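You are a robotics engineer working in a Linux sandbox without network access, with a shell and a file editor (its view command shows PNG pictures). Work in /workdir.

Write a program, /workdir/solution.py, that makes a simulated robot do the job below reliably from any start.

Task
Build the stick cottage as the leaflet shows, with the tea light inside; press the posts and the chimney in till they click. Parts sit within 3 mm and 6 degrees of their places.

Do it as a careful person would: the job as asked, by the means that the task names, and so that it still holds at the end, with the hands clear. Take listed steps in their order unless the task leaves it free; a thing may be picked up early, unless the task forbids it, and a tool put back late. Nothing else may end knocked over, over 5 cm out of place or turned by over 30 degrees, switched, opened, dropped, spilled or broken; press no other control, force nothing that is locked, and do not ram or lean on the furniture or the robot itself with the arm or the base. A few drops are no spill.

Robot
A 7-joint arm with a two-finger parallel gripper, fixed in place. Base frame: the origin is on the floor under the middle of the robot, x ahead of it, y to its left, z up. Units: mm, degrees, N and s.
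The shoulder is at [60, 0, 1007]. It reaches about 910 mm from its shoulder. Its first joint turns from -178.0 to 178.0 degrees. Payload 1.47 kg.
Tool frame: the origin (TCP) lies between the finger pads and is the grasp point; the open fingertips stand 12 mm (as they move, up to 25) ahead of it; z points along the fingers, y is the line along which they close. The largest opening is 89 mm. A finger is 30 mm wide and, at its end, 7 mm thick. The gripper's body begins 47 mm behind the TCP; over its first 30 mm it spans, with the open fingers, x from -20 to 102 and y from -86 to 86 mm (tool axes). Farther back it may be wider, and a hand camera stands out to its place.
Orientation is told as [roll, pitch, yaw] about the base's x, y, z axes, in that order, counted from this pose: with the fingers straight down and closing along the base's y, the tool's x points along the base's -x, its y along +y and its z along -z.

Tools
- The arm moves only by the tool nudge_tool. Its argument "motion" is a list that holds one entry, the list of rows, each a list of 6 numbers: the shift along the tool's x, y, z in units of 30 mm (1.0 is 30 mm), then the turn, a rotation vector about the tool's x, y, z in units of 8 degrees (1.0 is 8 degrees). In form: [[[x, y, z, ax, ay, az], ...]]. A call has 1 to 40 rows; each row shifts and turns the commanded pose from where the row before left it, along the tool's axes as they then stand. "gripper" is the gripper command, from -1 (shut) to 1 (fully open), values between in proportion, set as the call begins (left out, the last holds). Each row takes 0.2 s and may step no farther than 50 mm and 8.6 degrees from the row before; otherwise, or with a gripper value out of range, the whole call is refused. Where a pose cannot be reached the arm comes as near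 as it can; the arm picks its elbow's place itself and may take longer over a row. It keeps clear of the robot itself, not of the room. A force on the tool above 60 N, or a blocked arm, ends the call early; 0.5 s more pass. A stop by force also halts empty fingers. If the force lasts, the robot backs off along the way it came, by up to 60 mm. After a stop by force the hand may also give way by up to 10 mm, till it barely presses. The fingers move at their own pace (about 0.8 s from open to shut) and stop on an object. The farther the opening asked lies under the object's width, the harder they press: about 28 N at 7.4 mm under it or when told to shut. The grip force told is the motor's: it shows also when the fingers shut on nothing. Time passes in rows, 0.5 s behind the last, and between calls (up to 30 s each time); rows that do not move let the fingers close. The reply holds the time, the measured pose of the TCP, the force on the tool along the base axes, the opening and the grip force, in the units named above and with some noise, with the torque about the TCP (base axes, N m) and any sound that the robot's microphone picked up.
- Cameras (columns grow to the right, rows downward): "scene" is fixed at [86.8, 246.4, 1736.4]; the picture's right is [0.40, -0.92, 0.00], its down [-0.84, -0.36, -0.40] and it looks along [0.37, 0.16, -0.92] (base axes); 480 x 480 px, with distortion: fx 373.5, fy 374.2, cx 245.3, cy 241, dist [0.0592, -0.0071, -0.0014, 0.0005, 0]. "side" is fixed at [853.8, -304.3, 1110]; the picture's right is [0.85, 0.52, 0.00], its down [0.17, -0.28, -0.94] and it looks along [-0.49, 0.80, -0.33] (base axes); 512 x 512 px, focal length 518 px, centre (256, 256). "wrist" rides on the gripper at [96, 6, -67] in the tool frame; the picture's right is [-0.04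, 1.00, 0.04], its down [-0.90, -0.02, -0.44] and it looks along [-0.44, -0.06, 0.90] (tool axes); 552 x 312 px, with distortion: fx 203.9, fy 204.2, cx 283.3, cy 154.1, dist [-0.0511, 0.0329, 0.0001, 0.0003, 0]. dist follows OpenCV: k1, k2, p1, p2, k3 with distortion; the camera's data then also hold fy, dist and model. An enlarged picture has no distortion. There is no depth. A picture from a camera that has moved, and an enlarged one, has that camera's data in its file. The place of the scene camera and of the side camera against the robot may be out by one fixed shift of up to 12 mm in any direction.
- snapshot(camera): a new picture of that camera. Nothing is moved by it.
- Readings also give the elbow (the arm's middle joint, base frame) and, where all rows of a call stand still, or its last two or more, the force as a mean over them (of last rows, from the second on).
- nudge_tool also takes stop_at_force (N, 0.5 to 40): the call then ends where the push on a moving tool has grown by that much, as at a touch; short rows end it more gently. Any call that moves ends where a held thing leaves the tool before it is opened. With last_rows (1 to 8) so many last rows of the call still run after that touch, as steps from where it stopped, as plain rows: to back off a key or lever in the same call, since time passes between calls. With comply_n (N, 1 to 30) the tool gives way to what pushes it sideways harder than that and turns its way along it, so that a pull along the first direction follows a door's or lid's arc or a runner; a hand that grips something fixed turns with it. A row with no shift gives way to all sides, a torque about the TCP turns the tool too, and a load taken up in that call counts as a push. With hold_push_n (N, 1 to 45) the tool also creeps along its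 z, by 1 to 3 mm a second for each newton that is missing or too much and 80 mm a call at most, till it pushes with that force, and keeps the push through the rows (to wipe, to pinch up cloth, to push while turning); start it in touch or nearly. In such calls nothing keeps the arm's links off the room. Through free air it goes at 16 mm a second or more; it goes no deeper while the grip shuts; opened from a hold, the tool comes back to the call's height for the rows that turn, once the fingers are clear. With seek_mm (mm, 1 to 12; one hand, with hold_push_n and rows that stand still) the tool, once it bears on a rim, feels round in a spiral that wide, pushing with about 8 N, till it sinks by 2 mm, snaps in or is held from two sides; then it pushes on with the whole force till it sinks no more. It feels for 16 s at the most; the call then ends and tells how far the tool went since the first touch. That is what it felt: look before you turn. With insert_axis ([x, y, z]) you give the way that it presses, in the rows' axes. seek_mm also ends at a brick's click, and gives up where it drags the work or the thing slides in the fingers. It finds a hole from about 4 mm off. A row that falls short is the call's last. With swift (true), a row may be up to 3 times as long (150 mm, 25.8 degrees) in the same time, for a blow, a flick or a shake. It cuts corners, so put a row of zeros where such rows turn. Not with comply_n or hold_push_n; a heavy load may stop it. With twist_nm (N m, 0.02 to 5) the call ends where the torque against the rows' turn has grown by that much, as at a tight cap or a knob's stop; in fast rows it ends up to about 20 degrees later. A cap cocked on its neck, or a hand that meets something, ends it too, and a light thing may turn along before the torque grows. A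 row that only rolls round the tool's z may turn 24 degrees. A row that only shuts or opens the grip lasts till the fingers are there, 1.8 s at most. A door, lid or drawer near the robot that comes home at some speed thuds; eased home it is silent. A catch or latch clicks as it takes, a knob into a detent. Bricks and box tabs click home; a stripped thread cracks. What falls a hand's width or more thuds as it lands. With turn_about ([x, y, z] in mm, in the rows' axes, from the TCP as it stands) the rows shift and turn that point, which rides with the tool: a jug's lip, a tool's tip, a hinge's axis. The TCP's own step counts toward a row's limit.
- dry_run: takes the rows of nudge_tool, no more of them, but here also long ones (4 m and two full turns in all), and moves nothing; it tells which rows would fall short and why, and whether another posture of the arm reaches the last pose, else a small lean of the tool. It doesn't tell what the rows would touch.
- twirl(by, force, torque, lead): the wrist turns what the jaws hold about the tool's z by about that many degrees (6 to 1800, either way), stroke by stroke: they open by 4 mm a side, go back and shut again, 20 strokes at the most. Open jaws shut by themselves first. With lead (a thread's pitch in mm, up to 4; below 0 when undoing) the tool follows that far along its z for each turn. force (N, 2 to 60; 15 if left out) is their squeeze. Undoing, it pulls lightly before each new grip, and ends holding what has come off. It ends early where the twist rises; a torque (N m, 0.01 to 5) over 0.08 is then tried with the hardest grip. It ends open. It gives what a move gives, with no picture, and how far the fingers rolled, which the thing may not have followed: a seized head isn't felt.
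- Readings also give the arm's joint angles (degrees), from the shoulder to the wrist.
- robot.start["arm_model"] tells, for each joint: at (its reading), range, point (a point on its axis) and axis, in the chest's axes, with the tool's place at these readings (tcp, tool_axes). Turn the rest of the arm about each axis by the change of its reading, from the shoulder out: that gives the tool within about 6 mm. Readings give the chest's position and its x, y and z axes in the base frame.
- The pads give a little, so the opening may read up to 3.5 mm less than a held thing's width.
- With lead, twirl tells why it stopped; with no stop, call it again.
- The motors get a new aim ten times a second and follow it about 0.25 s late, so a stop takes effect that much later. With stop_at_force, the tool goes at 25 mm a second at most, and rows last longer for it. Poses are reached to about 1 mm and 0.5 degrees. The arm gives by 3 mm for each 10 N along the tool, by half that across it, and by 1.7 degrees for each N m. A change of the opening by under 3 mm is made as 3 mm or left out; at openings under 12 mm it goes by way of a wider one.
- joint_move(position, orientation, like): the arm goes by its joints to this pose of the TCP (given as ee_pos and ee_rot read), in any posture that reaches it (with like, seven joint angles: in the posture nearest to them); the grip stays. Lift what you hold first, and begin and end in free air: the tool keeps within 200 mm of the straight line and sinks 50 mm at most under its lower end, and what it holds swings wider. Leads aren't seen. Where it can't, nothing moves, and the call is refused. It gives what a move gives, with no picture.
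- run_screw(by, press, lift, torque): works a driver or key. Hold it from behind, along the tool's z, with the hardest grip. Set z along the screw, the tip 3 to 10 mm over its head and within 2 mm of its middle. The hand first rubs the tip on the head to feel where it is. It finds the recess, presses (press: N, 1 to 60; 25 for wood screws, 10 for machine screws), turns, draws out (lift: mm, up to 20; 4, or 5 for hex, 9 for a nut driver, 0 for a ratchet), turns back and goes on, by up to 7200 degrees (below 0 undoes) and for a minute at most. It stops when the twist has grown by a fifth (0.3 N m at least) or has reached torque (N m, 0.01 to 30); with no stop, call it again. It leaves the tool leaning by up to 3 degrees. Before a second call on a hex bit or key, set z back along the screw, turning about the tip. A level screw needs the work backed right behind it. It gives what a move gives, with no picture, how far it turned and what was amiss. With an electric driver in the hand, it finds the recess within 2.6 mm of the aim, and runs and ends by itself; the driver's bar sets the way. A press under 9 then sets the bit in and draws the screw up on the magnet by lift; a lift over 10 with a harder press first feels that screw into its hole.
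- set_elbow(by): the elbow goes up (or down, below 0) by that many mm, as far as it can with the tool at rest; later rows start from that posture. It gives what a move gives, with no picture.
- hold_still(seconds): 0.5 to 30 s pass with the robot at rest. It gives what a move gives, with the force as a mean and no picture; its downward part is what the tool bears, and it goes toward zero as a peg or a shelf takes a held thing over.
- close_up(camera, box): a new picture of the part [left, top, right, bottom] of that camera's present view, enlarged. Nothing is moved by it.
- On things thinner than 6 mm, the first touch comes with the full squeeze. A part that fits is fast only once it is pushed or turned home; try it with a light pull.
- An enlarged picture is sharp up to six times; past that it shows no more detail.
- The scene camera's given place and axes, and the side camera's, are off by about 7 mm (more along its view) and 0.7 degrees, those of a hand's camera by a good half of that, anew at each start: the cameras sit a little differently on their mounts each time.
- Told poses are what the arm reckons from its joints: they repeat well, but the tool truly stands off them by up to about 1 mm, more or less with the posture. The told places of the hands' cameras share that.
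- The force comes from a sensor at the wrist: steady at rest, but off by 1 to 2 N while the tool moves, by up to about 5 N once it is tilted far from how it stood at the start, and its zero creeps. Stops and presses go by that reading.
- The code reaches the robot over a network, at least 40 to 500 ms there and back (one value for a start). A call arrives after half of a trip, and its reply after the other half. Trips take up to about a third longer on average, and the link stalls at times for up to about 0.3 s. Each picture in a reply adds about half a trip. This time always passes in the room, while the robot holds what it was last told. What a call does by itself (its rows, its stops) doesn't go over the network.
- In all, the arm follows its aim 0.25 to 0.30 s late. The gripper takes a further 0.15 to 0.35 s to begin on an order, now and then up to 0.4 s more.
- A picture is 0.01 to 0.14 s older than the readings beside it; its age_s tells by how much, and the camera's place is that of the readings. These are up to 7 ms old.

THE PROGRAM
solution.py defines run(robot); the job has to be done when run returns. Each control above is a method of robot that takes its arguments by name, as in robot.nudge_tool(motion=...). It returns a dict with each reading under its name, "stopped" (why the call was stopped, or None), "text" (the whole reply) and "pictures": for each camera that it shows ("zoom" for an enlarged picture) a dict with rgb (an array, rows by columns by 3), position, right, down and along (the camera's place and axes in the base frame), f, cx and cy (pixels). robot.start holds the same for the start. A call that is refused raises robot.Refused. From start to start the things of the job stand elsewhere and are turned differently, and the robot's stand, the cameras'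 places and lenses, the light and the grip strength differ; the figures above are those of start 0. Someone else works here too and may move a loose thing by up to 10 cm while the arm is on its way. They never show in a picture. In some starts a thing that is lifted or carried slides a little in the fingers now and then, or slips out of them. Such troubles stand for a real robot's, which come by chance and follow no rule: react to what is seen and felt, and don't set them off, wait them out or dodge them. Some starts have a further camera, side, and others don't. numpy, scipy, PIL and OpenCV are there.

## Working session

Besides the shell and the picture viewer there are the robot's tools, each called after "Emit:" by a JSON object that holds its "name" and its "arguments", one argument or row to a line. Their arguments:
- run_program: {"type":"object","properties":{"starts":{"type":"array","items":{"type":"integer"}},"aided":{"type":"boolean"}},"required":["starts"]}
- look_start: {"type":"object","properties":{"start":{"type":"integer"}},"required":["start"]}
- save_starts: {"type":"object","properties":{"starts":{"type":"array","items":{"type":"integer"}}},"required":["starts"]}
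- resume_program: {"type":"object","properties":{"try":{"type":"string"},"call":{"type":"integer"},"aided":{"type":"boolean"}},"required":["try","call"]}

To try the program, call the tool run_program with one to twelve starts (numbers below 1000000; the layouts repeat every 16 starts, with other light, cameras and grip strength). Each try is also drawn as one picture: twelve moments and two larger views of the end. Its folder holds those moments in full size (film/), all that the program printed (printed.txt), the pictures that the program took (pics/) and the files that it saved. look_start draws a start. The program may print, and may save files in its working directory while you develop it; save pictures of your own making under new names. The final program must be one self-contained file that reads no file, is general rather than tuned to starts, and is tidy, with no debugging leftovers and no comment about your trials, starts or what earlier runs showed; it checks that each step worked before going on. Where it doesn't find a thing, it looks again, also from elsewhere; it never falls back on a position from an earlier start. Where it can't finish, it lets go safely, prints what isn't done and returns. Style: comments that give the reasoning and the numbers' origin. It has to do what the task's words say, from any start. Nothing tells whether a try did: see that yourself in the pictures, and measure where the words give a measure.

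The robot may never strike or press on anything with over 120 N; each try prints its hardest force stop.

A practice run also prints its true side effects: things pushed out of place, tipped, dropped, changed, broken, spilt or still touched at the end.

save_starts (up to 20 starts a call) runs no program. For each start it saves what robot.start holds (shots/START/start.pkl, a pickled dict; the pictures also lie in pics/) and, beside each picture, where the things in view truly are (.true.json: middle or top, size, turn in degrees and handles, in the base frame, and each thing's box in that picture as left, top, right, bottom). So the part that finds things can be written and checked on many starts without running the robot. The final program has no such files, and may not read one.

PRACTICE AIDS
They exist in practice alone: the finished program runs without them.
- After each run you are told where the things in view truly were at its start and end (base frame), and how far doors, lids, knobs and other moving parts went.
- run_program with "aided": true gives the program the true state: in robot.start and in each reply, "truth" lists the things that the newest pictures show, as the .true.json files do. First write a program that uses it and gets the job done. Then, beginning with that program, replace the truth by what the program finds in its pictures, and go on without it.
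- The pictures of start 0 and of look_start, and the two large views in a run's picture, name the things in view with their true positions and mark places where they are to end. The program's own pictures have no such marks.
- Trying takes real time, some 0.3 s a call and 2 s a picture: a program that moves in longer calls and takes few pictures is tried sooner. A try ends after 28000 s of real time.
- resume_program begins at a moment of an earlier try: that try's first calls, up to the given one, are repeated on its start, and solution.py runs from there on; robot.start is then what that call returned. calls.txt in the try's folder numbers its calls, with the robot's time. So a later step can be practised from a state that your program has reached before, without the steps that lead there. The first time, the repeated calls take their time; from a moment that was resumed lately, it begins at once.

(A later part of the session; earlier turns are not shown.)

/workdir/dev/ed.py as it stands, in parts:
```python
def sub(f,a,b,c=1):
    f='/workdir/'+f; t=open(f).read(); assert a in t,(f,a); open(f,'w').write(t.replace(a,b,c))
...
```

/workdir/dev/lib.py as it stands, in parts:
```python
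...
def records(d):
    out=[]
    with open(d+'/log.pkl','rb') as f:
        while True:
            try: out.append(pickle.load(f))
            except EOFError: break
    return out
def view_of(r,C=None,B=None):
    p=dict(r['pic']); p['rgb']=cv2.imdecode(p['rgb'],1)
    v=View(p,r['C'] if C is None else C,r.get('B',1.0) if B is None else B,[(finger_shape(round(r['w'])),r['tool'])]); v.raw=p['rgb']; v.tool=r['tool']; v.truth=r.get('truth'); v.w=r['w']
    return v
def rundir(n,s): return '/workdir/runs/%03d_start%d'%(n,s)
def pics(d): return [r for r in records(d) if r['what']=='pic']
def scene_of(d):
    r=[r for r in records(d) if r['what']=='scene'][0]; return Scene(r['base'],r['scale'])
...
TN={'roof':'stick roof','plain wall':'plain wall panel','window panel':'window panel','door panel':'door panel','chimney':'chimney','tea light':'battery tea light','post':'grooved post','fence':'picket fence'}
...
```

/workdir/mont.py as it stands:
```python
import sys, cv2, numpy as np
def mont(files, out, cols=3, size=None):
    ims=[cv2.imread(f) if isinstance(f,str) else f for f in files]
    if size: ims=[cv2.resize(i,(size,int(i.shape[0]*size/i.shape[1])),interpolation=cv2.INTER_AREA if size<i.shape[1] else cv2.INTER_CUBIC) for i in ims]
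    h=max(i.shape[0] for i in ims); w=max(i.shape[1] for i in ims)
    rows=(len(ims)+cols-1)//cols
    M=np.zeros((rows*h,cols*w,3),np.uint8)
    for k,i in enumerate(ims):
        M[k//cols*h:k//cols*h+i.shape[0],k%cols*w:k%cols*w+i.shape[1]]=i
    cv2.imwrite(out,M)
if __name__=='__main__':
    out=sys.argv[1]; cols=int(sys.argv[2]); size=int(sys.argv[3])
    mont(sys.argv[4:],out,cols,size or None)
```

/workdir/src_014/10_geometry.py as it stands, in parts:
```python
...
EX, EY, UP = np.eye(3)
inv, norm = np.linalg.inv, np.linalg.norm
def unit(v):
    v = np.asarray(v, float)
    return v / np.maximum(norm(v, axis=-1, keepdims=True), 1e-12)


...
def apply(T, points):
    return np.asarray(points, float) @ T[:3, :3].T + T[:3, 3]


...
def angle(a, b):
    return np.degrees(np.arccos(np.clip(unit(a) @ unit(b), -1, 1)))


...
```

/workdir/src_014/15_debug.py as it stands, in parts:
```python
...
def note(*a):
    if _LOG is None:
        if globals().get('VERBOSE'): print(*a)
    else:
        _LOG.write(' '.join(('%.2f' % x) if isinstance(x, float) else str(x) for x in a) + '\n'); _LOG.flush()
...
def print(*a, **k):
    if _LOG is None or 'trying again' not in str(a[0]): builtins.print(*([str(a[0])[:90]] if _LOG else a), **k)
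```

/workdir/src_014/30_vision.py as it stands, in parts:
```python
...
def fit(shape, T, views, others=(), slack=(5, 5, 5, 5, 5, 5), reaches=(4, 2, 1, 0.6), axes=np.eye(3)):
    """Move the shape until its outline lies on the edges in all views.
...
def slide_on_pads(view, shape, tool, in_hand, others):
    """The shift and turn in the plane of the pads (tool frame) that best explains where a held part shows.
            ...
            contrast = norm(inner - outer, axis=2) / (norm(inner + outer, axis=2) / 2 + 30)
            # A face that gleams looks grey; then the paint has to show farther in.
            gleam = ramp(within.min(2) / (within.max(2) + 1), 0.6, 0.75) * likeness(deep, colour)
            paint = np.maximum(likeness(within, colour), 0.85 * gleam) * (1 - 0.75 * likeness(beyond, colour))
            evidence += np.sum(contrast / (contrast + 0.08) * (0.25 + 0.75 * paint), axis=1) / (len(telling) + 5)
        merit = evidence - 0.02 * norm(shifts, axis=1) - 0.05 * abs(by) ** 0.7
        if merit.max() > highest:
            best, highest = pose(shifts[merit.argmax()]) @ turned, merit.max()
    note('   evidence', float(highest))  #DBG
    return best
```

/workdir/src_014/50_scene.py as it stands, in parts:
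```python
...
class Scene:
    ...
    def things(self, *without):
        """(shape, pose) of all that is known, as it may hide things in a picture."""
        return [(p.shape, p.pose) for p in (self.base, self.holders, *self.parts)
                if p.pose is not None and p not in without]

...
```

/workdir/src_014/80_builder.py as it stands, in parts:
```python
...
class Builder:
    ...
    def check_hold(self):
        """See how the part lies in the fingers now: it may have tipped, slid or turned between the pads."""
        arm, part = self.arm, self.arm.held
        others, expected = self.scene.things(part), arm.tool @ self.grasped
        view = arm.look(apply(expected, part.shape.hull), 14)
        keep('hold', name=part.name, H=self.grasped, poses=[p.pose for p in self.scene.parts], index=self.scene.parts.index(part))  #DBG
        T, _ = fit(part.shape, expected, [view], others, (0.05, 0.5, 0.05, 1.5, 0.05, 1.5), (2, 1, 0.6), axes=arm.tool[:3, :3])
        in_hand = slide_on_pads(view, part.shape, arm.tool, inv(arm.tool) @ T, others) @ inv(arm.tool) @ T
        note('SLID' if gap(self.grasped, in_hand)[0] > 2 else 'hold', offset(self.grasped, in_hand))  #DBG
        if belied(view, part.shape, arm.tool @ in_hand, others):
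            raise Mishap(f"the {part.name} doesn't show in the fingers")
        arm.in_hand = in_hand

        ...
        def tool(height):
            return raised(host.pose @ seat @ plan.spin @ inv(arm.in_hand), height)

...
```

```bash
cd /workdir && cat src/70_finding.py src/75_planning.py; cat dev/lib.py dev/ed.py dev/sm.py
```

```text
# ----------------------------------------------------------------------------
# Finding loose parts, however they lie, in views from several sides.
# ----------------------------------------------------------------------------


def paint_cue(view, colour, known, level):
    """Two layers: where the paint shows and no known thing accounts for it, and where the view is free and near."""
    rgb = view.rgb()
    like = likeness(rgb, colour)
    if colour in ("wood", "white"):
        # The table and the floor have these colours too, but over wide and even areas.
        value, grain = np.maximum.reduce(cv2.split(rgb)), 1.2 * (view.eye[2] - level) / view.f
        window = np.ones((int(6 / grain) * 2 + 1,) * 2, np.uint8)
        contrast = 1 - cv2.erode(value, window) / (cv2.dilate(value, window) + 1)
        like *= ramp(contrast, 0.18, 0.35) if colour == "wood" else ramp(contrast, 0.05, 0.12)
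    taken = view.silhouette([apply(T, corners) for shape, T in known
                             for paint, corners in zip(shape.colours, shape.solids) if paint == colour])
    like[taken] *= 0.35
    free = ~view.silhouette([apply(T, corners) for shape, T in view.hand for corners in shape.solids])
    free[[0, -1]] = free[:, [0, -1]] = False
    pixels = np.dstack(np.meshgrid(*[(np.arange(16) + 0.5) / 16 * n for n in view.size])).reshape(-1, 2)
    near = ramp(norm(view.on_level(pixels, level) - view.eye, axis=1), 640, 440).reshape(16, 16)
    free = free * cv2.resize(np.float32(255 * near), tuple(view.size))
    return cv2.merge([np.uint8(like * free), np.uint8(free)])


def coverage(views, cues, points):
    """For each row of points, the share that shows in the paint. Fewer than two views don't count in full."""
    sums, middles = np.zeros((len(points), 2)), points.mean(1)
    for view, cue in zip(views, cues):
        rows = view.holds(view.project(middles), -0.25 * view.f)
        if rows.any():
            shown = sample(cue, cv2.perspectiveTransform(np.float32(points[rows]), view.matrix))
            sums[rows] += cv2.reduce(shown, 1, cv2.REDUCE_AVG, dtype=cv2.CV_32F)[:, 0] / 255
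    return sums[:, 0] / np.maximum(sums[:, 1] + 0.3, 2.3)


@lru_cache(maxsize=None)
def painted_points(shape, colour, count=60):
    """Points spread evenly over those faces of the shape that have the paint, drawn in a little."""
    points = Shape([(colour, c) for c, paint in zip(shape.solids, shape.colours) if paint == colour]).skin
    points = points[shape.depth(points) > -0.1]
    chosen, distance = [], norm(points - points.mean(0), axis=1)
    for _ in range(count):
        chosen.append(points[distance.argmax()])
        distance = np.minimum(distance, norm(points - chosen[-1], axis=1))
    return 0.9 * np.array(chosen) + 0.1 * points.mean(0)


def likely_poses(part, views, scene, centre, reach):
    """Poses within reach of the centre at which all views show the part's paint, each with that share.
    For every way of lying, random ones are tried, and the best are shaken, less and less, into place."""
    kind, random = part.kind, np.random.default_rng(0)
    cues = [paint_cue(view, kind.colour, scene.things(part), scene.levels[1]) for view in views]
    model = painted_points(part.shape, kind.colour) - part.shape.middle
    hull = part.shape.hull - part.shape.middle

    x, y = (a.ravel() for a in np.meshgrid(*[np.arange(-reach, reach, 6.0)] * 2))
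    ground = (centre + np.c_[x, y, 0 * x])[np.hypot(x, y) < reach]
    ground = ground[scene.in_work_area(ground)]
    ground[:, 2] = scene.floor(ground)
    seeds = np.vstack([ground + h * UP for h in np.arange(3, 20 + 1.2 * part.shape.radius, 9)])
    odds = coverage(views, cues, seeds[:, None])
    if not np.any(odds > 0.2):
        return []

    def merit(R, at):
        lowest = at[:, 2] + (R[:, 2] @ hull.T).min(1)
        sunk, afloat = scene.levels[0] - 1 - lowest, lowest - scene.floor(at) - 3
        return (coverage(views, cues, at[:, None] + model @ R.transpose(0, 2, 1)) * scene.in_work_area(at, 15)
                - 0.03 * np.maximum(sunk, 0) - 0.003 * np.maximum(afloat, 0))

    def best_apart(R, at, score, count, apart):
        """The best tries that differ in place or in how the part's bulk lies."""
        bulk = (R @ np.cov(model.T) @ R.transpose(0, 2, 1)).reshape(-1, 9) / model.std()
        marks, left, chosen = np.c_[at, bulk / 2, R[:, :, 2] * 10], score.copy(), []
        for _ in range(count):
            chosen.append(left.argmax())
            left[norm(marks - marks[chosen[-1]], axis=1) < apart] = -9
        return R[chosen], at[chosen], score[chosen]

    found, count = [], 2500
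    for rest in [UPRIGHT, *kind.rests, None]:   # None: leaning any way
        if rest is None:
            R = Rotation.from_quat(random.normal(size=(count, 4))).as_matrix()
        else:
            R = Rotation.from_rotvec(np.outer(random.uniform(0, 2 * np.pi, count), UP)).as_matrix() @ rest[:3, :3]
        at = seeds[random.choice(len(seeds), count, p=odds ** 6 / np.sum(odds ** 6))]
        at = at - np.einsum("nij,nj->ni", R, model[random.integers(len(model), size=count)])
        at[:, 2] = scene.floor(at) - (R[:, 2] @ hull.T).min(1)
        R, at, score = best_apart(R, at, merit(R, at), 12, 10)
        for size in np.geomspace(5, 0.8, 12):
            jolts = random.normal(size=(12, 24, 6)) * size * random.random((12, 24, 1))
            jolts[:, 0] = 0
            jolts[..., 2:5] *= rest is None
            turns = Rotation.from_rotvec(jolts[..., 3:].reshape(-1, 3) * 1.5 / part.shape.radius).as_matrix()
            R, at = turns @ R.repeat(24, axis=0), (at[:, None] + jolts[..., :3]).reshape(-1, 3)
            score = merit(R, at)
            best = np.arange(12) * 24 + score.reshape(-1, 24).argmax(1)
            R, at, score = R[best], at[best], score[best]
        for axes, middle, painted in zip(*best_apart(R, at, score, 3, 14)):
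            T = pose(middle, axes) @ pose(-part.shape.middle)
            if not any(np.allclose(T, other) for other, _ in found):
                found.append((T, painted))
    enough = max(0.15, 0.7 * max(painted for _, painted in found))
    return [(T, painted) for T, painted in found if painted > enough]


def unrest(part, T):
    """By how many degrees the part leans out of the nearest way in which it can lie on a level top."""
    return min(angle(T[2, :3], (rest @ spin)[2, :3]) for rest in [UPRIGHT, *part.kind.rests] for spin in part.kind.spins)


def spot(part, views, scene, centre, reach, hunches=()):
    """The part's likeliest pose in these views, by paint and then by outline, and how well it shows (0 to 1)."""
    about_middle = pose(part.shape.middle)

    def tried(T, painted):
        middle = apply(T, part.shape.middle)
        near = sorted((v for v in views if v.holds(v.project(middle), -20)), key=lambda v: v.grain(middle))[:7]
        T, share = fit(part.shape, T, near, scene.things(part), (4, 4, 4, 8, 8, 15), (4, 3, 2, 1))
        note('   cand', part.name, apply(inv(scene.kit), middle).round(), round(angle(T[:3, 2], UP)), painted, share)  #DBG
        return T, painted, np.sqrt(painted * share) - 0.05 * ramp(unrest(part, T), 10, 40)

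    found = []
    for T, painted in [(T, 0.7) for T in hunches] + likely_poses(part, views, scene, centre, reach):
        found.append(tried(T, painted))
        if found[-1][2] > 0.68:   # wrong poses stay under 0.6
            break
    if not found:
        return None, 0.0
    # The paint hardly tells which end is which, or how a post is turned about its length.
    for turns in ([ON_HEAD], [turn(0, 0, 30), turn(0, 0, 60)] if part.kind is POST else []):
        T, painted, _ = max(found, key=lambda f: f[2])
        found += [tried(T @ about_middle @ Q @ inv(about_middle), painted) for Q in turns]
    T, _, quality = max(found, key=lambda f: f[2])
    return T, quality


# ----------------------------------------------------------------------------
# Choosing how to take a part so that the same hold can put it where it belongs.
# ----------------------------------------------------------------------------

PAD_HALF_WIDTH = 15.5
LEAST_ROOM = 1.2    # between the hand and other things
FLOOR_ROOM = 1.2    # between the fingertips and what a part lies on
EASY = 55.0         # the cost up to which a plan needs no second thought; standing a part up costs about 35


@dataclass
class Plan:
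    taking: np.ndarray   # the tool's pose in the part's frame as the fingers close
    hold: np.ndarray     # the same once the part has turned to the pads
    approach: float      # the opening with which the hand comes
    width: float         # of the part between the pads
    spin: np.ndarray     # which of the part's like-looking turns goes to the goal
    short: float         # how far over the goal the hand has to let go
    release: float       # the opening with which it leaves
    cost: float


def backed_off(tool, distance):
    """The tool drawn back from a part, as nearly upward as the fingers on both sides of it allow."""
    across = tool[:3, 1]
    away = unit(UP - across[2] * across) if abs(across[2]) < 0.7 else -tool[:3, 2]
    return pose(away * distance) @ tool


def levelled(part, T):
    """The same pose for a round part, but spun so that its y is level."""
    if part.kind.folds != ROUND or abs(T[2, 2]) > 0.99:
        return T
    return T @ turn(0, 0, heading(T[2, :3]))


@lru_cache(maxsize=2)
def holds(part, scale):
    """Arrays of cost, width, askew, taking and hold, with a row for each grip, side of approach and place on the pads."""
    rows = []
    for grip, swing in itertools.product(part.kind.grips, range(-165, 181, 15)):
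        ahead = turn(*grip.axis * swing)[:3, :3] @ (EY if grip.axis[2] else -UP)
        centred = pose(np.array(grip.anchor) * scale, np.c_[np.cross(grip.axis, ahead), grip.axis, ahead])
        width = grip.width * scale
        for bite, inset, side in itertools.product({grip.bite, 8, 5, 3, grip.least}, (PAD_HALF_WIDTH, 11, 8, 5, 3), (1, -1)):
            if grip.least <= bite <= grip.bite and inset >= grip.least and (side == 1 or inset < PAD_HALF_WIDTH):
                cost = grip.cost + 30 * (1 / max(bite, 2) - 1 / grip.bite) + 30 * (1 / inset - 1 / PAD_HALF_WIDTH)
                on_pads = shift(side * (PAD_HALF_WIDTH - inset), 0, bite - fingertip(width))
                for askew in range(-grip.askew, grip.askew + 1, 3) if bite == grip.bite else [0]:
                    rows.append((cost + 1.5 * abs(askew), width, askew, centred @ turn(askew, 0, 0) @ on_pads, centred @ on_pads))
    return [np.array(column) for column in zip(*rows)]


def slant(tool):
    return np.degrees(np.arccos(np.clip(-tool[..., 2, 2], -1, 1)))


def slant_cost(tool):
    """A hand that lies nearly flat brings the wrist close to the table and to the robot's stand."""
    return slant(tool) ** 2 / 150 + 0.7 * np.maximum(slant(tool) - 60, 0)


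def strain(joints):
    """A cost for a wrist turned near its end or near straight, and for an elbow near straight or folded."""
    return (0.2 * max(0, abs(joints[6]) - 135) + 0.3 * max(0, 20 - joints[5])
            + 0.3 * max(0, 55 - joints[3], joints[3] - 150))


class Planner:
    def __init__(self, arm, scene, part, shunned=()):
        self.arm, self.scene, self.part = arm, scene, part
        self.shunned = shunned   # tool poses that have been tried in vain
        self.points = scene.obstacles(part)
        self.spins = np.array(part.kind.spins)
        self.berths, self.postures = {}, {}

    def berth(self, tool, width, spare):
        """If the hand has room at this pose to open and to leave upward: (cost, opening)."""
        if (key := (tool.round(1).tobytes(), spare)) in self.berths:
            return self.berths[key]
        options = []
        if (self.scene.floor_room(tool, width) >= FLOOR_ROOM
                and not any(distance < 25 and turned < 12 for distance, turned in (gap(tool, T) for T in self.shunned))):
            hand = apply(tool, hand_boxes(round(FULL_OPENING))[2])
            near = between(self.points, hand.min(0) - 25, hand.max(0) + 25)
            for play in (2, 3, 0.7 * spare, spare):   # on each side of the part
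                opening = np.clip(width + 2 * play, 12, FULL_OPENING)   # the fingers get to less than 12 mm only by way of more
                if self.scene.floor_room(tool, opening) < FLOOR_ROOM or room(near, tool, opening, 3) < LEAST_ROOM:
                    break
                free = min(room(near, backed_off(tool, d), opening, 8) for d in (0, 10, 20, 35, 55, 80))
                if free < LEAST_ROOM:
                    break
                options.append((40 * (1 / free - 1 / 8) + 40 * (1 / play - 1 / spare), opening))
        return self.berths.setdefault(key, min(options, default=None))

    def posture(self, tool, hold):
        """Joint angles for this pose if the arm can also lift the part from there, or None. Far out it has to lean
        for that: a groove's 0.6 mm of play allow 0.7 degrees at the bottom and 4 at its mouth."""
        if (key := tool.round(1).tobytes()) not in self.postures:
            for height, lean in ((130, 12), (self.part.kind.entry, 4), (0, 0.7)):
                T = self.arm.eased(raised(tool, height), inv(hold))
                self.postures[key] = self.arm.posture(T) if gap(T, tool)[1] <= lean else None
                if self.postures[key] is None:
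                    break
        return self.postures[key]

    def plan(self, start, goal, may_drop, dearest=np.inf):
        """The cheapest way to bring the part from one pose to another in one hold, or None.
        An upright hand, a full bite, room all round and joints far from their ends are cheap."""
        starts, goals = levelled(self.part, start) @ self.spins, levelled(self.part, goal) @ self.spins
        costs, widths, askews, takings, holdings = holds(self.part, self.scene.scale)
        picks, places = starts @ takings[:, None], goals @ holdings[:, None]
        can_pick = (slant(picks) < 80) & (np.abs(picks[..., 2, 1]) < 0.55) & self.arm.reaches(picks)
        can_place = (slant(places) < 92) & (np.abs(places[..., 2, 1]) < 0.2) & self.arm.reaches(places)
        if self.scene.in_holder(self.part, start):   # there it can't turn to the pads
            can_pick[np.abs(askews) > 3] = False
        least = costs + sum(np.where(can, slant_cost(T), np.inf).min(1) for can, T in ((can_pick, picks), (can_place, places)))
        best, drops = None, [short for short in (0, 1.5, 3, 6, 12, 24, 48) if short <= may_drop]
        for i in np.argsort(least):
            if least[i] >= dearest - 2:
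                break
            width, taking, hold = widths[i], takings[i], holdings[i]
            takes = [(T, *berth) for T in picks[i, can_pick[i]] if (berth := self.berth(T, width, 9))]
            if not takes or room(self.part.shape.skin, hold, width + 8, 2) < 1:   # the part itself may be in the way
                continue
            puts = []
            for end in goals[can_place[i]]:
                for short in drops:
                    if berth := self.berth(raised(end @ hold, short), width, 5):
                        puts.append((end, short, *berth))
                        break
            for (T, take_cost, approach), (end, short, put_cost, release) in itertools.product(takes, puts):
                total = costs[i] + slant_cost(T) + slant_cost(end @ hold) + take_cost + put_cost + 3 * np.sqrt(short)
                if total > dearest or (q := self.posture(T, hold)) is None or (p := self.posture(end @ hold, hold)) is None:
                    continue
                total += strain(q) + strain(p) + np.abs(q - p).max() / 60
                if total < dearest:
                    spun, dearest = inv(start) @ T @ inv(taking), total
                    best = Plan(spun @ taking, spun @ hold, approach, width, inv(goal) @ end @ inv(spun), short, release, total)
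        return best

    def free_spots(self, count=2):
        """Level places at an easy reach with the most room round them."""
        scene, reach = self.scene, self.part.shape.radius + 8
        x, y = (a.ravel() for a in np.meshgrid(np.arange(-420, 421, 15.0), np.arange(-120, 121, 15.0)))
        spots = apply(scene.kit, np.c_[x, y, 0 * x])
        spots = spots[(scene.floor(spots, reach) == scene.levels[1]) & (scene.floor(spots, -reach) == scene.levels[1])]
        tall = self.points[self.points[:, 2] > scene.levels[1] + 22]
        free, airy = (cKDTree(points[:, :2]).query(spots[:, :2])[0] for points in (self.points, tall))
        merit = np.minimum(free, reach + 20) + 0.4 * np.minimum(airy, 150) - 0.1 * np.abs(norm(spots - self.arm.shoulder, axis=1) - 600)
        merit[free < reach] = -np.inf
        while count and merit.size and merit.max() > -np.inf:
            yield (best := spots[merit.argmax()])
            merit[norm(spots - best, axis=1) < 120], count = -np.inf, count - 1

    def waystations(self):
        """Poses in which the part can be put down safely: in a free holder, or lying on the kit board."""
        scene, part = self.scene, self.part
        for T in scene.holder_poses(part):
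            neighbours = [apply(P, shape.skin) for shape, P in scene.things(scene.base, scene.holders, part)]
            if all(part.shape.depth(apply(inv(T), points)).min() > 4 for points in neighbours):
                yield T
        for at, rest, yaw in itertools.product(self.free_spots(), part.kind.steady, (0, 45, -45, 90, -90, 135, -135, 180)):
            T = turn(0, 0, heading(at - self.arm.shoulder) - 90 + yaw) @ rest @ pose(-part.shape.middle)
            yield pose(at - UP * apply(T, part.shape.hull)[:, 2].min()) @ T

    def detour(self, start, goal, may_drop):
        """Where no one hold will do: a place to put the part down and take it anew, and the plan to get there."""
        best, dearest = None, 130.0
        for station in self.waystations():
            there = self.plan(start, station, 3, dearest - 5)
            onward = there and self.plan(station, goal, may_drop, min(dearest - there.cost, EASY))
            if onward:
                best, dearest = (station, there), there.cost + onward.cost
                if dearest < EASY:
                    break
        return best


import glob,pickle,sys,os,time
sys.path.insert(0,'/workdir')
from mont import mont
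for _f in sorted(glob.glob('/workdir/src/[1-8]*.py')): exec(compile(open(_f).read(),_f,'exec'))
np.set_printoptions(suppress=True,linewidth=200,precision=2)
def draw(view,things,others=(),k=2,im=None,all_edges=False,col=(255,0,0)):
    if im is None: im=cv2.resize(np.clip(view.rgb(),0,255).astype(np.uint8)[...,::-1],None,fx=k,fy=k,interpolation=cv2.INTER_CUBIC)
    for i,(sh,T) in enumerate(things):
        o=outline(view,sh,T,list(others)+things[:i]+things[i+1:],spacing=3)
        for p in view.project(apply(T,o.points)):
            q=(p+.5)*k-.5; cv2.circle(im,(int(round(q[0])),int(round(q[1]))),1 if k>1 else 0,col,-1)
    return im
def records(d):
    out=[]
    with open(d+'/log.pkl','rb') as f:
        while True:
            try: out.append(pickle.load(f))
            except EOFError: break
    return out
def view_of(r,C=None,B=None):
    p=dict(r['pic']); p['rgb']=cv2.imdecode(p['rgb'],1)
    v=View(p,r['C'] if C is None else C,r.get('B',1.0) if B is None else B,[(finger_shape(round(r['w'])),r['tool'])]); v.raw=p['rgb']; v.tool=r['tool']; v.truth=r.get('truth'); v.w=r['w']
    return v
def rundir(n,s): return '/workdir/runs/%03d_start%d'%(n,s)
def pics(d): return [r for r in records(d) if r['what']=='pic']
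def scene_of(d):
    r=[r for r in records(d) if r['what']=='scene'][0]; return Scene(r['base'],r['scale'])
def truths(P):
    out={}
    for p in P:
        for t in p.get('truth') or []:
            k=[k for k in out if k[0]==t['name'] and norm(np.subtract(k[1],t['centre']))<4]
            if not k: out[(t['name'],tuple(t['centre']))]=t
    return list(out.values())
TN={'roof':'stick roof','plain wall':'plain wall panel','window panel':'window panel','door panel':'door panel','chimney':'chimney','tea light':'battery tea light','post':'grooved post','fence':'picket fence'}
def versus(part,T,TT):
    c=apply(T,part.shape.middle); t=min([t for t in TT if t['name']==TN[part.name]],key=lambda t:norm(c-t['centre']))
    per=360/part.kind.folds
    return c-t['centre'],(heading(T[:3,0])-t['yaw']+per/2)%per-per/2,angle(T[:3,2],UP),t['tilt']
def set_truth(sc,TT):
    used=[]
    for part in sc.parts:
        t=[t for t in TT if t['name']==TN[part.name] and t not in used][0]; used.append(t); part.pose=pose(t['centre'])@turn(0,0,t['yaw'])@pose(-part.shape.middle)
class Fake:
    class Refused(Exception): pass
    def __init__(s,d):
        r=[r for r in records(d) if r['what']=='scene'][0]; s.start=dict(r['start'],pictures={'wrist':r['lens']})
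def state(d,k=-1):
    R=records(d); r=[r for r in R if r['what']=='plan'][k]; sc=scene_of(d); sc.base.pose=r['base']
    for p,T,s in zip(sc.parts,r['poses'],r['seated']): p.pose=T; p.seated=s
    return Arm(Fake(d)),sc,sc.parts[r['index']],r['goal']
def holds_of(d):
    R=records(d); P=[r for r in R if r['what']=='pic']
    return [(r,P[r['at']-1]) for r in R if r['what']=='hold']
def sub(f,a,b,c=1):
    f='/workdir/'+f; t=open(f).read(); assert a in t,(f,a); open(f,'w').write(t.replace(a,b,c))
def cut(f,a,b,new):
    f='/workdir/'+f; t=open(f).read(); i=t.index(a); j=len(t) if b is None else t.index(b,i+1); open(f,'w').write(t[:i]+new+t[j:])
# summary of a run: mishaps and final truth against the seats
import sys; sys.path.insert(0,'/workdir/dev')
from lib import *
import re
SE={'grooved post':[(x,y,41,0,90) for x,y in SOCKETS],'battery tea light':[(0,28,10.5,0,1)],'plain wall panel':[(0,88,39.6,0,180)],'window panel':[(x,28,39.6,90,180) for x in(-60,60)],'door panel':[(0,-32,39.6,0,180)],'stick roof':[(0,28,119.5,0,180)],'chimney':[(0,28,162.5,0,1)],'picket fence':[(x,y,11.5,0,180) for x,y in SLOTS]}
for d in sorted(glob.glob('/workdir/runs/%03d_start*'%int(sys.argv[1])),key=lambda d:int(d.split('start')[1])):
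    s=int(d.split('start')[1])
    if len(sys.argv)>2 and str(s) not in sys.argv[2:]: continue
    if not os.path.exists(d+'/log.txt'): continue
    L=open(d+'/log.txt').read().splitlines(); out=[]; step=''
    for l in L:
        m=re.match(r' +\.(\d+) t(\d+)',l)
        if m: call,t=m.groups()
        if l.startswith('STEP'): step=l[5:9]
        if l.startswith('MISHAP'): out.append('%s@%s:%s'%(step,call,l[7:75]))
        if l.startswith('SLID') and not (out and out[-1].startswith(step+'@'+call)): out.append('%s@%s:SLID'%(step,call))
        if l.startswith('PLAN') and ' False ' in l: out.append(step+':detour')
        if l.startswith('lowered') and float(l.replace('[',' ').replace(']',' ').split()[3])>3.5: out.append('%s@%s:rim'%(step,call))
        if l.startswith('searched'): out.append('search %s'%re.search(r'-?\d\.\d\d',l).group())
        if 'heard' in l and 'snap' not in l: out.append('%s@%s:%s'%(step,call,l[l.index('heard')+8:]))
        if re.match(r'\w*\.?\w*(Error|Hopeless|NoWay|Mishap|Refused)',l): out.append('!! '+l[:110])
    res=''
    try:
        R=records(d); P=[r for r in R if r['what']=='pic']; sc=scene_of(d); TT=P[-1]['truth']
        if TT:
            b=[t for t in TT if t['name']=='garden baseboard']; B=sc.base.pose.copy()
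            if b: res='creep %.1f '%norm(b[0]['centre'][:2]-B[:2,3]); B[:2,3]=b[0]['centre'][:2]
            e=[(min(norm(apply(B,np.array(q[:3])*sc.scale)-t['centre']) for q in SE[t['name']]),t['tilt'],t['name']) for t in TT if t['name'] in SE]
            res+='n%d worst %.1f %s tilt %d'%(len(e),max(e)[0],max(e)[2][-5:],max(x[1] for x in e))
    except Exception as ex: res=repr(ex)[:40]
    print('%d(L%d) t%s snaps %d %s %s|'%(s,s%16,t,sum('snap' in l for l in L),'BUILT' if 'is built' in open(d+'/printed.txt').read() else 'FAIL',res),'; '.join(out)[:900])
```

```bash
cd /workdir && export OMP_NUM_THREADS=1 OPENBLAS_NUM_THREADS=1 && cat dev/lg.py dev/show.py dev/det.py dev/plans.py dev/inhand.py; for s in 0 1 3 4 6 7 9 13 14 15; do echo "== $s"; grep -A400 'STEP chimney' runs/014_start$s/log.txt | grep -B400 -m1 'STEP fence' | grep -E 'PLAN|^hold|SLID|lowered|MISHAP' | head -8 | cut -c1-150; done
```

```text
# usage: lg.py run_start pattern occurrence before after   (compact call lines)
import sys,re,glob
L=open(glob.glob('/workdir/runs/'+sys.argv[1])[0]+'/log.txt').read().splitlines()
L=[l for l in L if 'cand' not in l]
i=[i for i,l in enumerate(L) if re.search(sys.argv[2],l)][int(sys.argv[3])]
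for l in L[max(0,i-int(sys.argv[4])):i+1+int(sys.argv[5])]:
    if '-q' not in sys.argv: l=re.sub(r' q \[.*?\]','',l)
    l=re.sub(r'stopped in row (\d+): the force on the tool changed by as much as was asked.*','TOUCH',l)
    print(re.sub(r' +',' ',l).replace(', ',' ')[:260])
# usage: show.py rundir cols i j k ...
import sys; sys.path.insert(0,'/workdir/dev')
from lib import *
d=glob.glob('/workdir/runs/'+sys.argv[1])[0]; P=pics(d)
idx=[]
for a in sys.argv[3:]:
    if '-' in a[1:]: x,y=a.split('-'); idx+=list(range(int(x),min(int(y)+1,len(P))))
    else: idx.append(int(a))
ims=[]
for i in idx:
    im=np.ascontiguousarray(view_of(P[i]).raw[...,::-1]); cv2.putText(im,str(i),(5,20),0,.7,(0,0,255),2); ims.append(im)
mont(ims,'/workdir/v/show.png',int(sys.argv[2]))
import sys; sys.path.insert(0,'/workdir/dev')
import lib,resource
from lib import *
lib.VERBOSE='-v' in sys.argv
for a in [a for a in sys.argv[1:] if a!='-v']:
    n,s=map(int,a.split(':')); d=rundir(n,s); R=records(d); P=[r for r in R if r['what']=='pic']; sc=scene_of(d); k=[r for r in R if r['what']=='scene'][0]['at']
    V=[view_of(p) for p in P[k:k+48]]; TT=truths(P[:k+48]); del R,P
    for v in V: v.raw=None
    t0=time.time(); out=[]
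    for part in sc.parts:
        T,q=spot(part,V,sc,sc.kit[:3,3],620)
        if T is None: out.append(part.name+' NONE'); continue
        part.pose=T; e,y,tl,tt=versus(part,T,TT)
        bad=norm(e)>3 or (abs(y)>8 and part.kind.folds<9 and part.name!='roof') or abs(tl-tt)>5
        out.append('%s %.2f%s'%(part.name[:2],q,' BAD(%.1f y%.0f t%.0f/%d)'%(norm(e),y,tl,tt) if bad else ''))
    os.makedirs('/workdir/st',exist_ok=True); pickle.dump([p.pose for p in sc.parts],open('/workdir/st/%d_%d.pkl'%(n,s),'wb'))
    print(a,'%.0fs %dMB'%(time.time()-t0,resource.getrusage(0).ru_maxrss/1024),'|'.join(out),flush=True)
import sys; sys.path.insert(0,'/workdir/dev')
from lib import *
def seats(sc):
    s=sc.scale; B=lambda x,y,z=0,yaw=0: sc.base.pose@shift(x*s,y*s,z*s)@turn(0,0,yaw)
    return [('post',B(*a)) for a in SOCKETS]+[('tea light',B(0,28,-8)),('plain wall',B(0,88)),('window panel',B(60,28,0,90)),('window panel',B(-60,28,0,90)),('door panel',B(0,-32)),('roof',B(0,28,83.5)),('chimney',B(0,28,154))]+[('fence',B(*a,-12)) for a in SLOTS]
def load(a):
    n,s=map(int,a.split(':')); d=rundir(n,s); sc=scene_of(d)
    for p,T in zip(sc.parts,pickle.load(open('/workdir/st/%d_%d.pkl'%(n,s),'rb'))): p.pose=T
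    return Arm(Fake(d)),sc
def tell(pl,a,b): return 'NONE' if pl is None else 'c%.0f %.0f/%.0f'%(pl.cost,slant(a@pl.taking),slant(b@pl.spin@pl.hold))+(' s%.0f'%pl.short if pl.short else '')+(' k%.0f'%gap(pl.taking,pl.hold)[1] if gap(pl.taking,pl.hold)[1]>1 else '')+(' END' if pl.width>50 else '')
if __name__=='__main__':
  for a in sys.argv[1:]:
    arm,sc=load(a); out=[]
    for name,seat in seats(sc):
        p=min([p for p in sc.parts if p.name==name and not p.seated],key=lambda p:gap(p.pose,seat)[0]); t0=time.time(); P=Planner(arm,sc,p)
        pl=P.plan(p.pose,seat,p.kind.entry-6,EASY); o=tell(pl,p.pose,seat)
        if pl is None:
            dt=P.detour(p.pose,seat,p.kind.entry-6); o='DETOUR %s'%(dt and tell(dt[1],p.pose,dt[0]))
            if dt is None: o+=' '+tell(P.plan(p.pose,seat,p.kind.entry-6),p.pose,seat)
        if pl is None or pl.cost>8: out.append('%s %s'%(name[:2],o)+(' %.0fs'%(time.time()-t0) if time.time()-t0>2 else ''))
        p.pose=seat; p.seated=True
    print(a,'|'.join(out),flush=True)
# true in-hand error of the first (grasp-time) estimate for each hold
import sys; sys.path.insert(0,'/workdir/dev')
from lib import *
for d in sorted(glob.glob('/workdir/runs/%03d_start*'%int(sys.argv[1])),key=lambda d:int(d.split('start')[1])):
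    try: sc=scene_of(d)
    except Exception: continue
    out=[]; R=records(d); P=[r for r in R if r['what']=='pic']; H=None
    for r in R:
        if r['what']=='plan': H=None
        if r['what']!='hold': continue
        p=P[r['at']-1]; part=sc.parts[r['index']]
        new=H is None
        if new: H=r['H']; last=None
        e,y,tl,tt=versus(part,p['tool']@H,p['truth']); e=-e@p['tool'][:3,:3]
        cur=np.r_[e,tt-tl]
        if last is None or np.abs(cur-last).max()>1.2: out.append('%s#%d %s'%(part.name[:2],p['n'],' '.join('%.1f'%v for v in cur)) if np.abs(cur).max()>1.4 else part.name[:2]); last=cur
    print(d.split('start')[1],'|'.join(out))
== 0
PLAN chimney True 41.37 slant 45.10 45.00 askew 0.00 short 0 w 18.12
hold [ 0.   -0.48  0.5   0.24  0.   -0.26]
lowered [0.26 0.55 1.79]
== 1
PLAN chimney True 50.40 slant 24.47 60.18 askew 0.00 short 0 w 18.05
hold [-1.5  -0.39  1.   -0.07 -0.    0.15]
lowered [-0.49 -0.19  3.51]
hold [-1.5  -0.29  1.    0.01  0.    0.  ]
lowered [-0.67 -0.54  3.27]
MISHAP the chimney isn't where it was
== 3
PLAN chimney False 25.89 slant 5.29 5.00 askew 0.00 short 0 w 18.09
hold [-0.    0.3  -0.5  -0.01  0.   -0.01]
lowered [ 1.    0.12 -0.29]
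PLAN chimney True 34.59 slant 39.00 45.11 askew 0.00 short 0 w 18.09
hold [ 0.    0.11  0.    0.28 -0.    0.28]
lowered [0.1  0.78 9.04]
hold [ 0.5  -0.03 -0.5  -0.07 -0.   -0.08]
lowered [ 0.7  -0.23  9.4 ]
== 4
PLAN chimney False 7.01 slant 3.50 5.00 askew 0.00 short 0 w 17.86
hold [-0.5  -0.37 -0.    0.    0.   -0.28]
lowered [ 0.24  0.58 -0.95]
PLAN chimney True 35.77 slant 39.48 44.91 askew 0.00 short 0 w 17.86
hold [ 0.72 -0.04  0.55 -0.09  0.7  -0.11]
lowered [-0.59  0.21  2.62]
== 6
PLAN chimney False 6.86 slant 1.05 5.00 askew 0.00 short 0 w 18.17
hold [ 0.01 -0.18  0.01  0.03  0.   -1.13]
lowered [ 0.24 -0.79  0.15]
PLAN chimney True 45.99 slant 25.92 60.04 askew 0.00 short 0 w 18.17
hold [-0.5   0.16 -0.    0.07 -0.   -0.08]
lowered [0.09 0.01 2.2 ]
== 7
PLAN chimney True 50.26 slant 40.43 45.02 askew 0.00 short 0 w 18.25
hold [-0.    0.37  0.   -0.28  0.    0.18]
lowered [ 0.49 -0.08  2.17]
== 9
PLAN chimney True 26.17 slant 16.22 45.09 askew 0.00 short 0 w 17.82
hold [ 1.   -0.13 -1.   -0.38 -0.   -0.31]
lowered [ 0.22 -0.12  5.07]
hold [ 0.   -0.08  0.   -0.19 -0.   -0.17]
lowered [-1.08 -1.28  3.64]
hold [ 0.5  -0.13 -0.5  -0.32  0.   -0.29]
lowered [-0.15  1.06  4.2 ]
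hold [ 0.   -0.16  0.   -0.39 -0.   -0.35]
== 13
PLAN chimney True 35.52 slant 40.14 45.07 askew 0.00 short 0 w 18.80
hold [ 1.   -0.   -1.    0.01  0.   -0.02]
lowered [ 0.28  0.46 11.04]
SLID [ 2.   -0.02 -2.   -0.04  0.   -0.04]
lowered [-1.11 -0.46 12.52]
SLID [ 1.5   0.04 -1.5   0.11  0.    0.11]
lowered [ 1.54 -1.18 11.85]
SLID [ 1.5   0.06 -1.5   0.17 -0.    0.16]
== 14
PLAN chimney True 39.77 slant 39.82 44.96 askew 0.00 short 0 w 18.34
hold [ 1.   -0.21 -1.5  -0.57 -0.   -0.52]
lowered [0.05 0.   4.29]
hold [ 0.   -0.06  0.   -0.18 -0.   -0.17]
lowered [ 0.46 -0.03  2.54]
== 15
PLAN chimney True 35.22 slant 54.28 29.94 askew 0.00 short 0 w 17.79
hold [ 0.5  -0.06  0.5   0.51 -0.   -0.29]
lowered [ 0.57 -0.15  1.57]
```

```bash
cd /workdir && export OMP_NUM_THREADS=1 OPENBLAS_NUM_THREADS=1 && python3 dev/lg.py 014_start13 'STEP chimney' 0 0 32 | cut -c1-170; cat > /tmp/a.py <<'E'
import sys; sys.path.insert(0,'/workdir/dev')
from lib import *
for s in (0,1,2,3,4,6,7,9,11,13,14,15):
    d=rundir(14,s); P=pics(d); seen=[]
    for p in P:
        for t in p['truth'] or []:
            if t['name']=='chimney' and (not seen or abs(t['tilt']-seen[-1][1])>3): seen.append((p['n'],t['tilt'],p['w']))
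    print(s,seen)
E
python3 /tmp/a.py
```

```text
STEP chimney
PLAN chimney True 35.52 slant 40.14 45.07 askew 0.00 short 0 w 18.80
 .421 t535/609 [476.8 -105.3 823.4] [-0.2 -40.0 -64.3] F [-0.1 0.3 0.4] w 36.70 
 pic 139
confirm [ 0.16 -0.28 -0.13 0.57 0.27 -0.9 ] 0.87
 shown 0.98
 .423 t536/609 [478.5 -105.7 808.4] [0.2 -39.6 -65.3] F [-0.1 0.4 0.3] w 36.70 
 .424 t538/611 [477.9 -105.8 768.3] [0.2 -39.6 -65.3] F [0.2 0.3 0.4] w 36.70 
 pic 140
confirm [ 0.18 -0.47 -0.34 -0.06 -0.01 -0.63] 0.81
 shown 0.97
 shown 0.86
 .426 t540/613 [477.8 -105.7 768.4] [0.2 -39.6 -65.3] F [0.2 0.4 0.5] w 19.00 
 .427 t543/615 [477.4 -105.2 798.1] [0.2 -39.6 -65.3] F [0. 0.5 0.3] w 19.00 
 .428 t544/616 [477.6 -105.2 798.1] [0.2 -39.6 -65.3] F [0. 0.5 0. ] w 19.00 {'out of reach approached as far as the arm can': 'row 1'}
 .430 t549/620 [520.6 191.5 962.7] [0.4 44.9 -56.8] F [ 0.4 0.2 -0.9] w 18.70 
 pic 141
 evidence 0.65
hold [ 1. -0. -1. 0.01 0. -0.02]
 shown 0.98
 .432 t550/623 [517.6 190.8 947.9] [0.4 44.9 -56.4] F [ 0.2 0.2 -0.7] w 18.70 
 pic 142
host [ 0.49 0.76 -0. -0. -0. -0.01] 0.72
 .434 t552/625 [518.5 192.4 942.2] [0.2 45.3 -56.4] F [ 0.1 0. -0.7] w 18.70 
 .435 t553/626 [519.4 191.5 943.6] [0.2 45.3 -56.4] F [ 0.3 0. -0.9] w 18.70 
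 .436 t554/627 [518.8 192.5 942.2] [0.8 45.0 -56.0] F [ 0.2 0.2 -0.9] w 18.70 
 .437 t556/632 [519.1 192.3 941.9] [0.8 45.0 -56.0] F [ 0.4 -0.2 -0.5] w 18.70 TOUCH
 .438 t557/634 [519.2 192.3 941.9] [0.9 45.1 -55.9] F [-0.6 -0.4 2.9] w 18.70 
 .439 t558/636 [518.9 192.2 941.9] [1.0 45.0 -56.2] F [0.2 0.8 5.9] w 18.70 
 .440 t559/637 [518.8 192.2 941.9] [1.0 45.0 -56.3] F [ 0.1 0.2 -0.6] w 18.70 
lowered [ 0.28 0.46 11.04]
 .441 t561/639 [518.5 192.1 961.3] [1.0 45.0 -56.3] F [ 0.4 0.1 -1. ] w 18.70 
 pic 143
0 [(0, 90, 89.0), (141, 1, 18.2)]
1 [(0, 85, 88.8), (156, 2, 18.3)]
2 [(0, 180, 88.8)]
3 [(0, 85, 88.7), (147, 11, 18.0), (163, 85, 27.6), (167, 10, 18.0), (177, 0, 27.6)]
4 [(0, 85, 88.9), (129, 0, 17.9)]
6 [(0, 90, 88.7), (123, 85, 18.4), (129, 0, 18.4)]
7 [(0, 85, 88.8), (159, 1, 18.4)]
9 [(0, 60, 88.8), (145, 0, 17.9)]
11 [(0, 85, 89.0)]
13 [(0, 85, 88.7), (141, 11, 18.7), (157, 85, 28.9), (161, 3, 19.0)]
14 [(0, 85, 88.8), (123, 1, 18.9)]
15 [(0, 85, 88.8), (147, 1, 18.0)]
```

```bash
cd /workdir && export OMP_NUM_THREADS=1 OPENBLAS_NUM_THREADS=1 && python3 dev/show.py 014_start13 3 139 140 141 143 161 162
```

```text
(no output)
```

View /workdir/v/show.png

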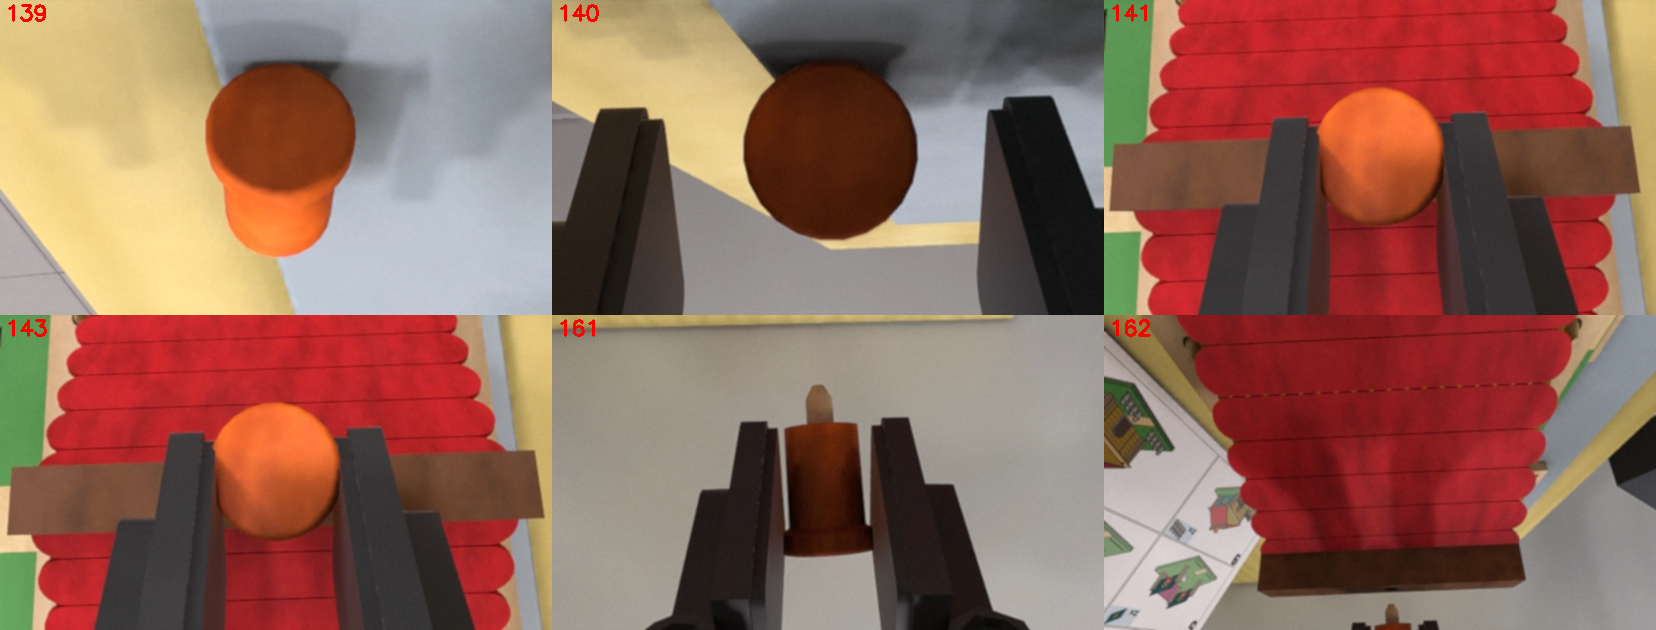

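```bash
cd /workdir && export OMP_NUM_THREADS=1 OPENBLAS_NUM_THREADS=1 && cat > dev/hostt.py <<'E'
# relative error (held part vs host) as measured, for several host-fit variants
import sys; sys.path.insert(0,'/workdir/dev')
from lib import *
name=sys.argv[1]
for run in sys.argv[2:]:
  for d in sorted(glob.glob('/workdir/runs/%03d_start*'%int(run))):
    try: sc=scene_of(d)
    except Exception: continue
    R=records(d); P=[r for r in R if r['what']=='pic']; new=False
    for r in R:
        if r['what']=='plan': new=True; sc.base.pose=r['base']
        if r['what']!='hold' or r['name']!=name or not new: continue
        new=False
        for p,T in zip(sc.parts,r['poses']): p.pose=T
        part=sc.parts[r['index']]; host=sc.parts[0] if name=='chimney' else sc.base
        if r['at']>=len(P): continue
        v=view_of(P[r['at']-1]); w=view_of(P[r['at']]); others=sc.things(part)
        if abs(v.w-w.w)>1 or not w.truth: continue
        H=see_hold(v,part,v.tool,r['H'],others)
        tp=[t for t in w.truth if t['name']==TN[name]]; th=[t for t in w.truth if t['name']==('stick roof' if name=='chimney' else 'garden baseboard')]
        if not tp or not th: continue
        c=apply(w.tool@H,part.shape.middle); tp=min(tp,key=lambda t:norm(c-t['centre'])); ep=c-tp['centre']
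        A=np.c_[unit(np.cross(w.tool[:3,1],UP)),w.tool[:3,1],UP]
        o=sc.things(host,part)+[(part.shape,w.tool@H)]
        el=90-angle(w.eye-(w.tool@H)[:3,3],UP); out=[]
        for sl in ((1.5,1.5,.05,.02,.02,.15),(1.5,1.5,1,.02,.02,.15),(.01,)*6):
            T,sh=fit(host.shape,host.pose,[w],o,sl,(3,2,1,.6))
            out.append(((apply(T,host.shape.middle)-th[0]['centre']-ep)@A)[:2].round(1))
        print(d[-12:],'el %3.0f tilt %4.1f/%2d'%(el,angle((w.tool@H)[:3,2],UP),tp['tilt']),(ep@A).round(1),*out)
E
python3 - <<'E'
import sys; sys.path.insert(0,'/workdir/dev')
from ed import *
sub('src/80_builder.py','''        T, _ = fit(part.shape, expected, [view], others, (0.05, 0.5, 0.05, 1.5, 0.05, 1.5), (2, 1, 0.6), axes=arm.tool[:3, :3])
        in_hand = slide_on_pads(view, part.shape, arm.tool, inv(arm.tool) @ T, others) @ inv(arm.tool) @ T
''','''        in_hand = see_hold(view, part, arm.tool, self.grasped, others)
''')
sub('src/30_vision.py','''    note('   evidence', float(highest))  #DBG
    return best
''','''    note('   evidence', float(highest))  #DBG
    return best


def see_hold(view, part, tool, in_hand, others):
    """How a held part lies in the tool frame: first how it has tipped toward either pad, then how it has slid."""
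    T, _ = fit(part.shape, tool @ in_hand, [view], others, (0.05, 0.5, 0.05, 1.5, 0.05, 1.5), (2, 1, 0.6), axes=tool[:3, :3])
    return slide_on_pads(view, part.shape, tool, inv(tool) @ T, others) @ inv(tool) @ T
''')
E
python3 dev/hostt.py chimney 11 14
```

```text
s/011_start5 el  73 tilt 84.8/85 [-1.3 -0.1 -0.4] [0.  1.2] [0.  1.2] [0.  1.2]
s/011_start5 el  18 tilt  0.2/ 0 [-0.1  0.3 -0.9] [-0.6 -1. ] [-1.6 -0.5] [-1.5 -0.3]
s/011_start8 el  67 tilt  0.8/ 2 [-0.2 -0.9  0.2] [-0.6  0.3] [-0.3  0.3] [-0.1  0.7]
s/014_start0 el   4 tilt  0.2/ 0 [ 0.7 -0.8 -0.5] [-1.3  0.4] [-1.5  0.4] [-1.7  0.5]
s/014_start1 el  -8 tilt  0.7/ 2 [2.4 0.9 0.5] [-0.3  1. ] [-0.7  0.6] [-2.1 -0.1]
/014_start13 el  86 tilt  0.2/11 [-1.7 -2.7  0.5] [0.2 2.6] [0.2 2.6] [0.6 1.8]
/014_start13 el   6 tilt  0.1/ 2 [ 1.1 -0.   0.8] [ 1.4 -0.3] [0.9 0.2] [1.1 0.2]
/014_start14 el  85 tilt  0.2/ 0 [-0.4 -0.5  1.9] [0.5 0.3] [0.5 0.3] [0.8 0.6]
/014_start15 el  18 tilt  0.3/ 0 [ 1.5 -0.  -0.8] [-1.3  0. ] [-1.5  0.1] [-1.3 -0.1]
s/014_start3 el  47 tilt 85.0/86 [ 0.6 -0.5 -0.2] [-0.3  0.7] [-0.3  0.7] [-0.3  0.7]
s/014_start3 el  87 tilt  0.2/11 [ 0.6  3.1 -0.3] [-1.  -2.8] [-1.  -2.8] [-0.6 -2.7]
s/014_start3 el   4 tilt  0.3/11 [ 0.2  1.6 -0.7] [ 0.4 -1.9] [ 0.3 -1.8] [ 0.2 -1.5]
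s/014_start4 el  42 tilt 85.2/84 [ 0.1 -0.4 -0.7] [-0.5  0.8] [-0.5  0.8] [-0.5  0.8]
s/014_start4 el  87 tilt  0.3/ 1 [-0.5 -0.  -0.5] [ 0.2 -0.6] [ 0.2 -0.6] [ 0.3 -0.5]
s/014_start6 el  46 tilt 85.2/85 [-0.5  0.   0.4] [ 0.4 -0. ] [ 0.4 -0. ] [ 0.4 -0. ]
s/014_start6 el  -7 tilt  0.1/ 0 [1.3 0.2 0.6] [-0.1 -0.6] [-0.5 -0.3] [-1.2 -0.1]
s/014_start7 el   6 tilt  0.3/ 1 [-0.2 -0.3 -0.7] [ 0.2 -0.3] [-0.  -0.3] [-0.1 -0.1]
s/014_start9 el  86 tilt  0.2/ 1 [-0.8 -0.3  2.3] [0.4 0.3] [0.5 0.4] [0.9 0.5]
```

```bash
cd /workdir && export OMP_NUM_THREADS=1 OPENBLAS_NUM_THREADS=1 && cat dev/ovh.py; python3 dev/show.py 014_start3 3 165 166 167 169 175 176
```

```text
# overlay of the grasp-time estimate: run start:pic ...
import sys; sys.path.insert(0,'/workdir/dev')
from lib import *
ims=[]
for a in sys.argv[2:]:
    s,n=map(int,a.split(':')); d=rundir(int(sys.argv[1]),s); sc=scene_of(d); R=records(d); P=[r for r in R if r['what']=='pic']
    for r in R:
        if r['what']=='plan': H=None
        if r['what']=='hold':
            if H is None: H=r['H']
            if r['at']-1==n: break
    p=P[n]; v=view_of(p); part=sc.parts[r['index']]; k=3
    im=cv2.resize(np.clip(v.rgb()*1.4,0,255).astype(np.uint8)[...,::-1],None,fx=k,fy=k,interpolation=cv2.INTER_CUBIC)
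    o=outline(v,part.shape,p['tool']@H,[],spacing=3); px=(v.project(apply(p['tool']@H,o.points))+.5)*k-.5
    for q in px: cv2.circle(im,(int(round(q[0])),int(round(q[1]))),1,(255,0,0),-1)
    c=int(px[:,0].mean()); w=int(np.ptp(px[:,0])/2+25); ims.append(im[:,max(0,c-w):c+w])
cv2.imwrite('/workdir/v/show.png',np.hstack(ims))
```

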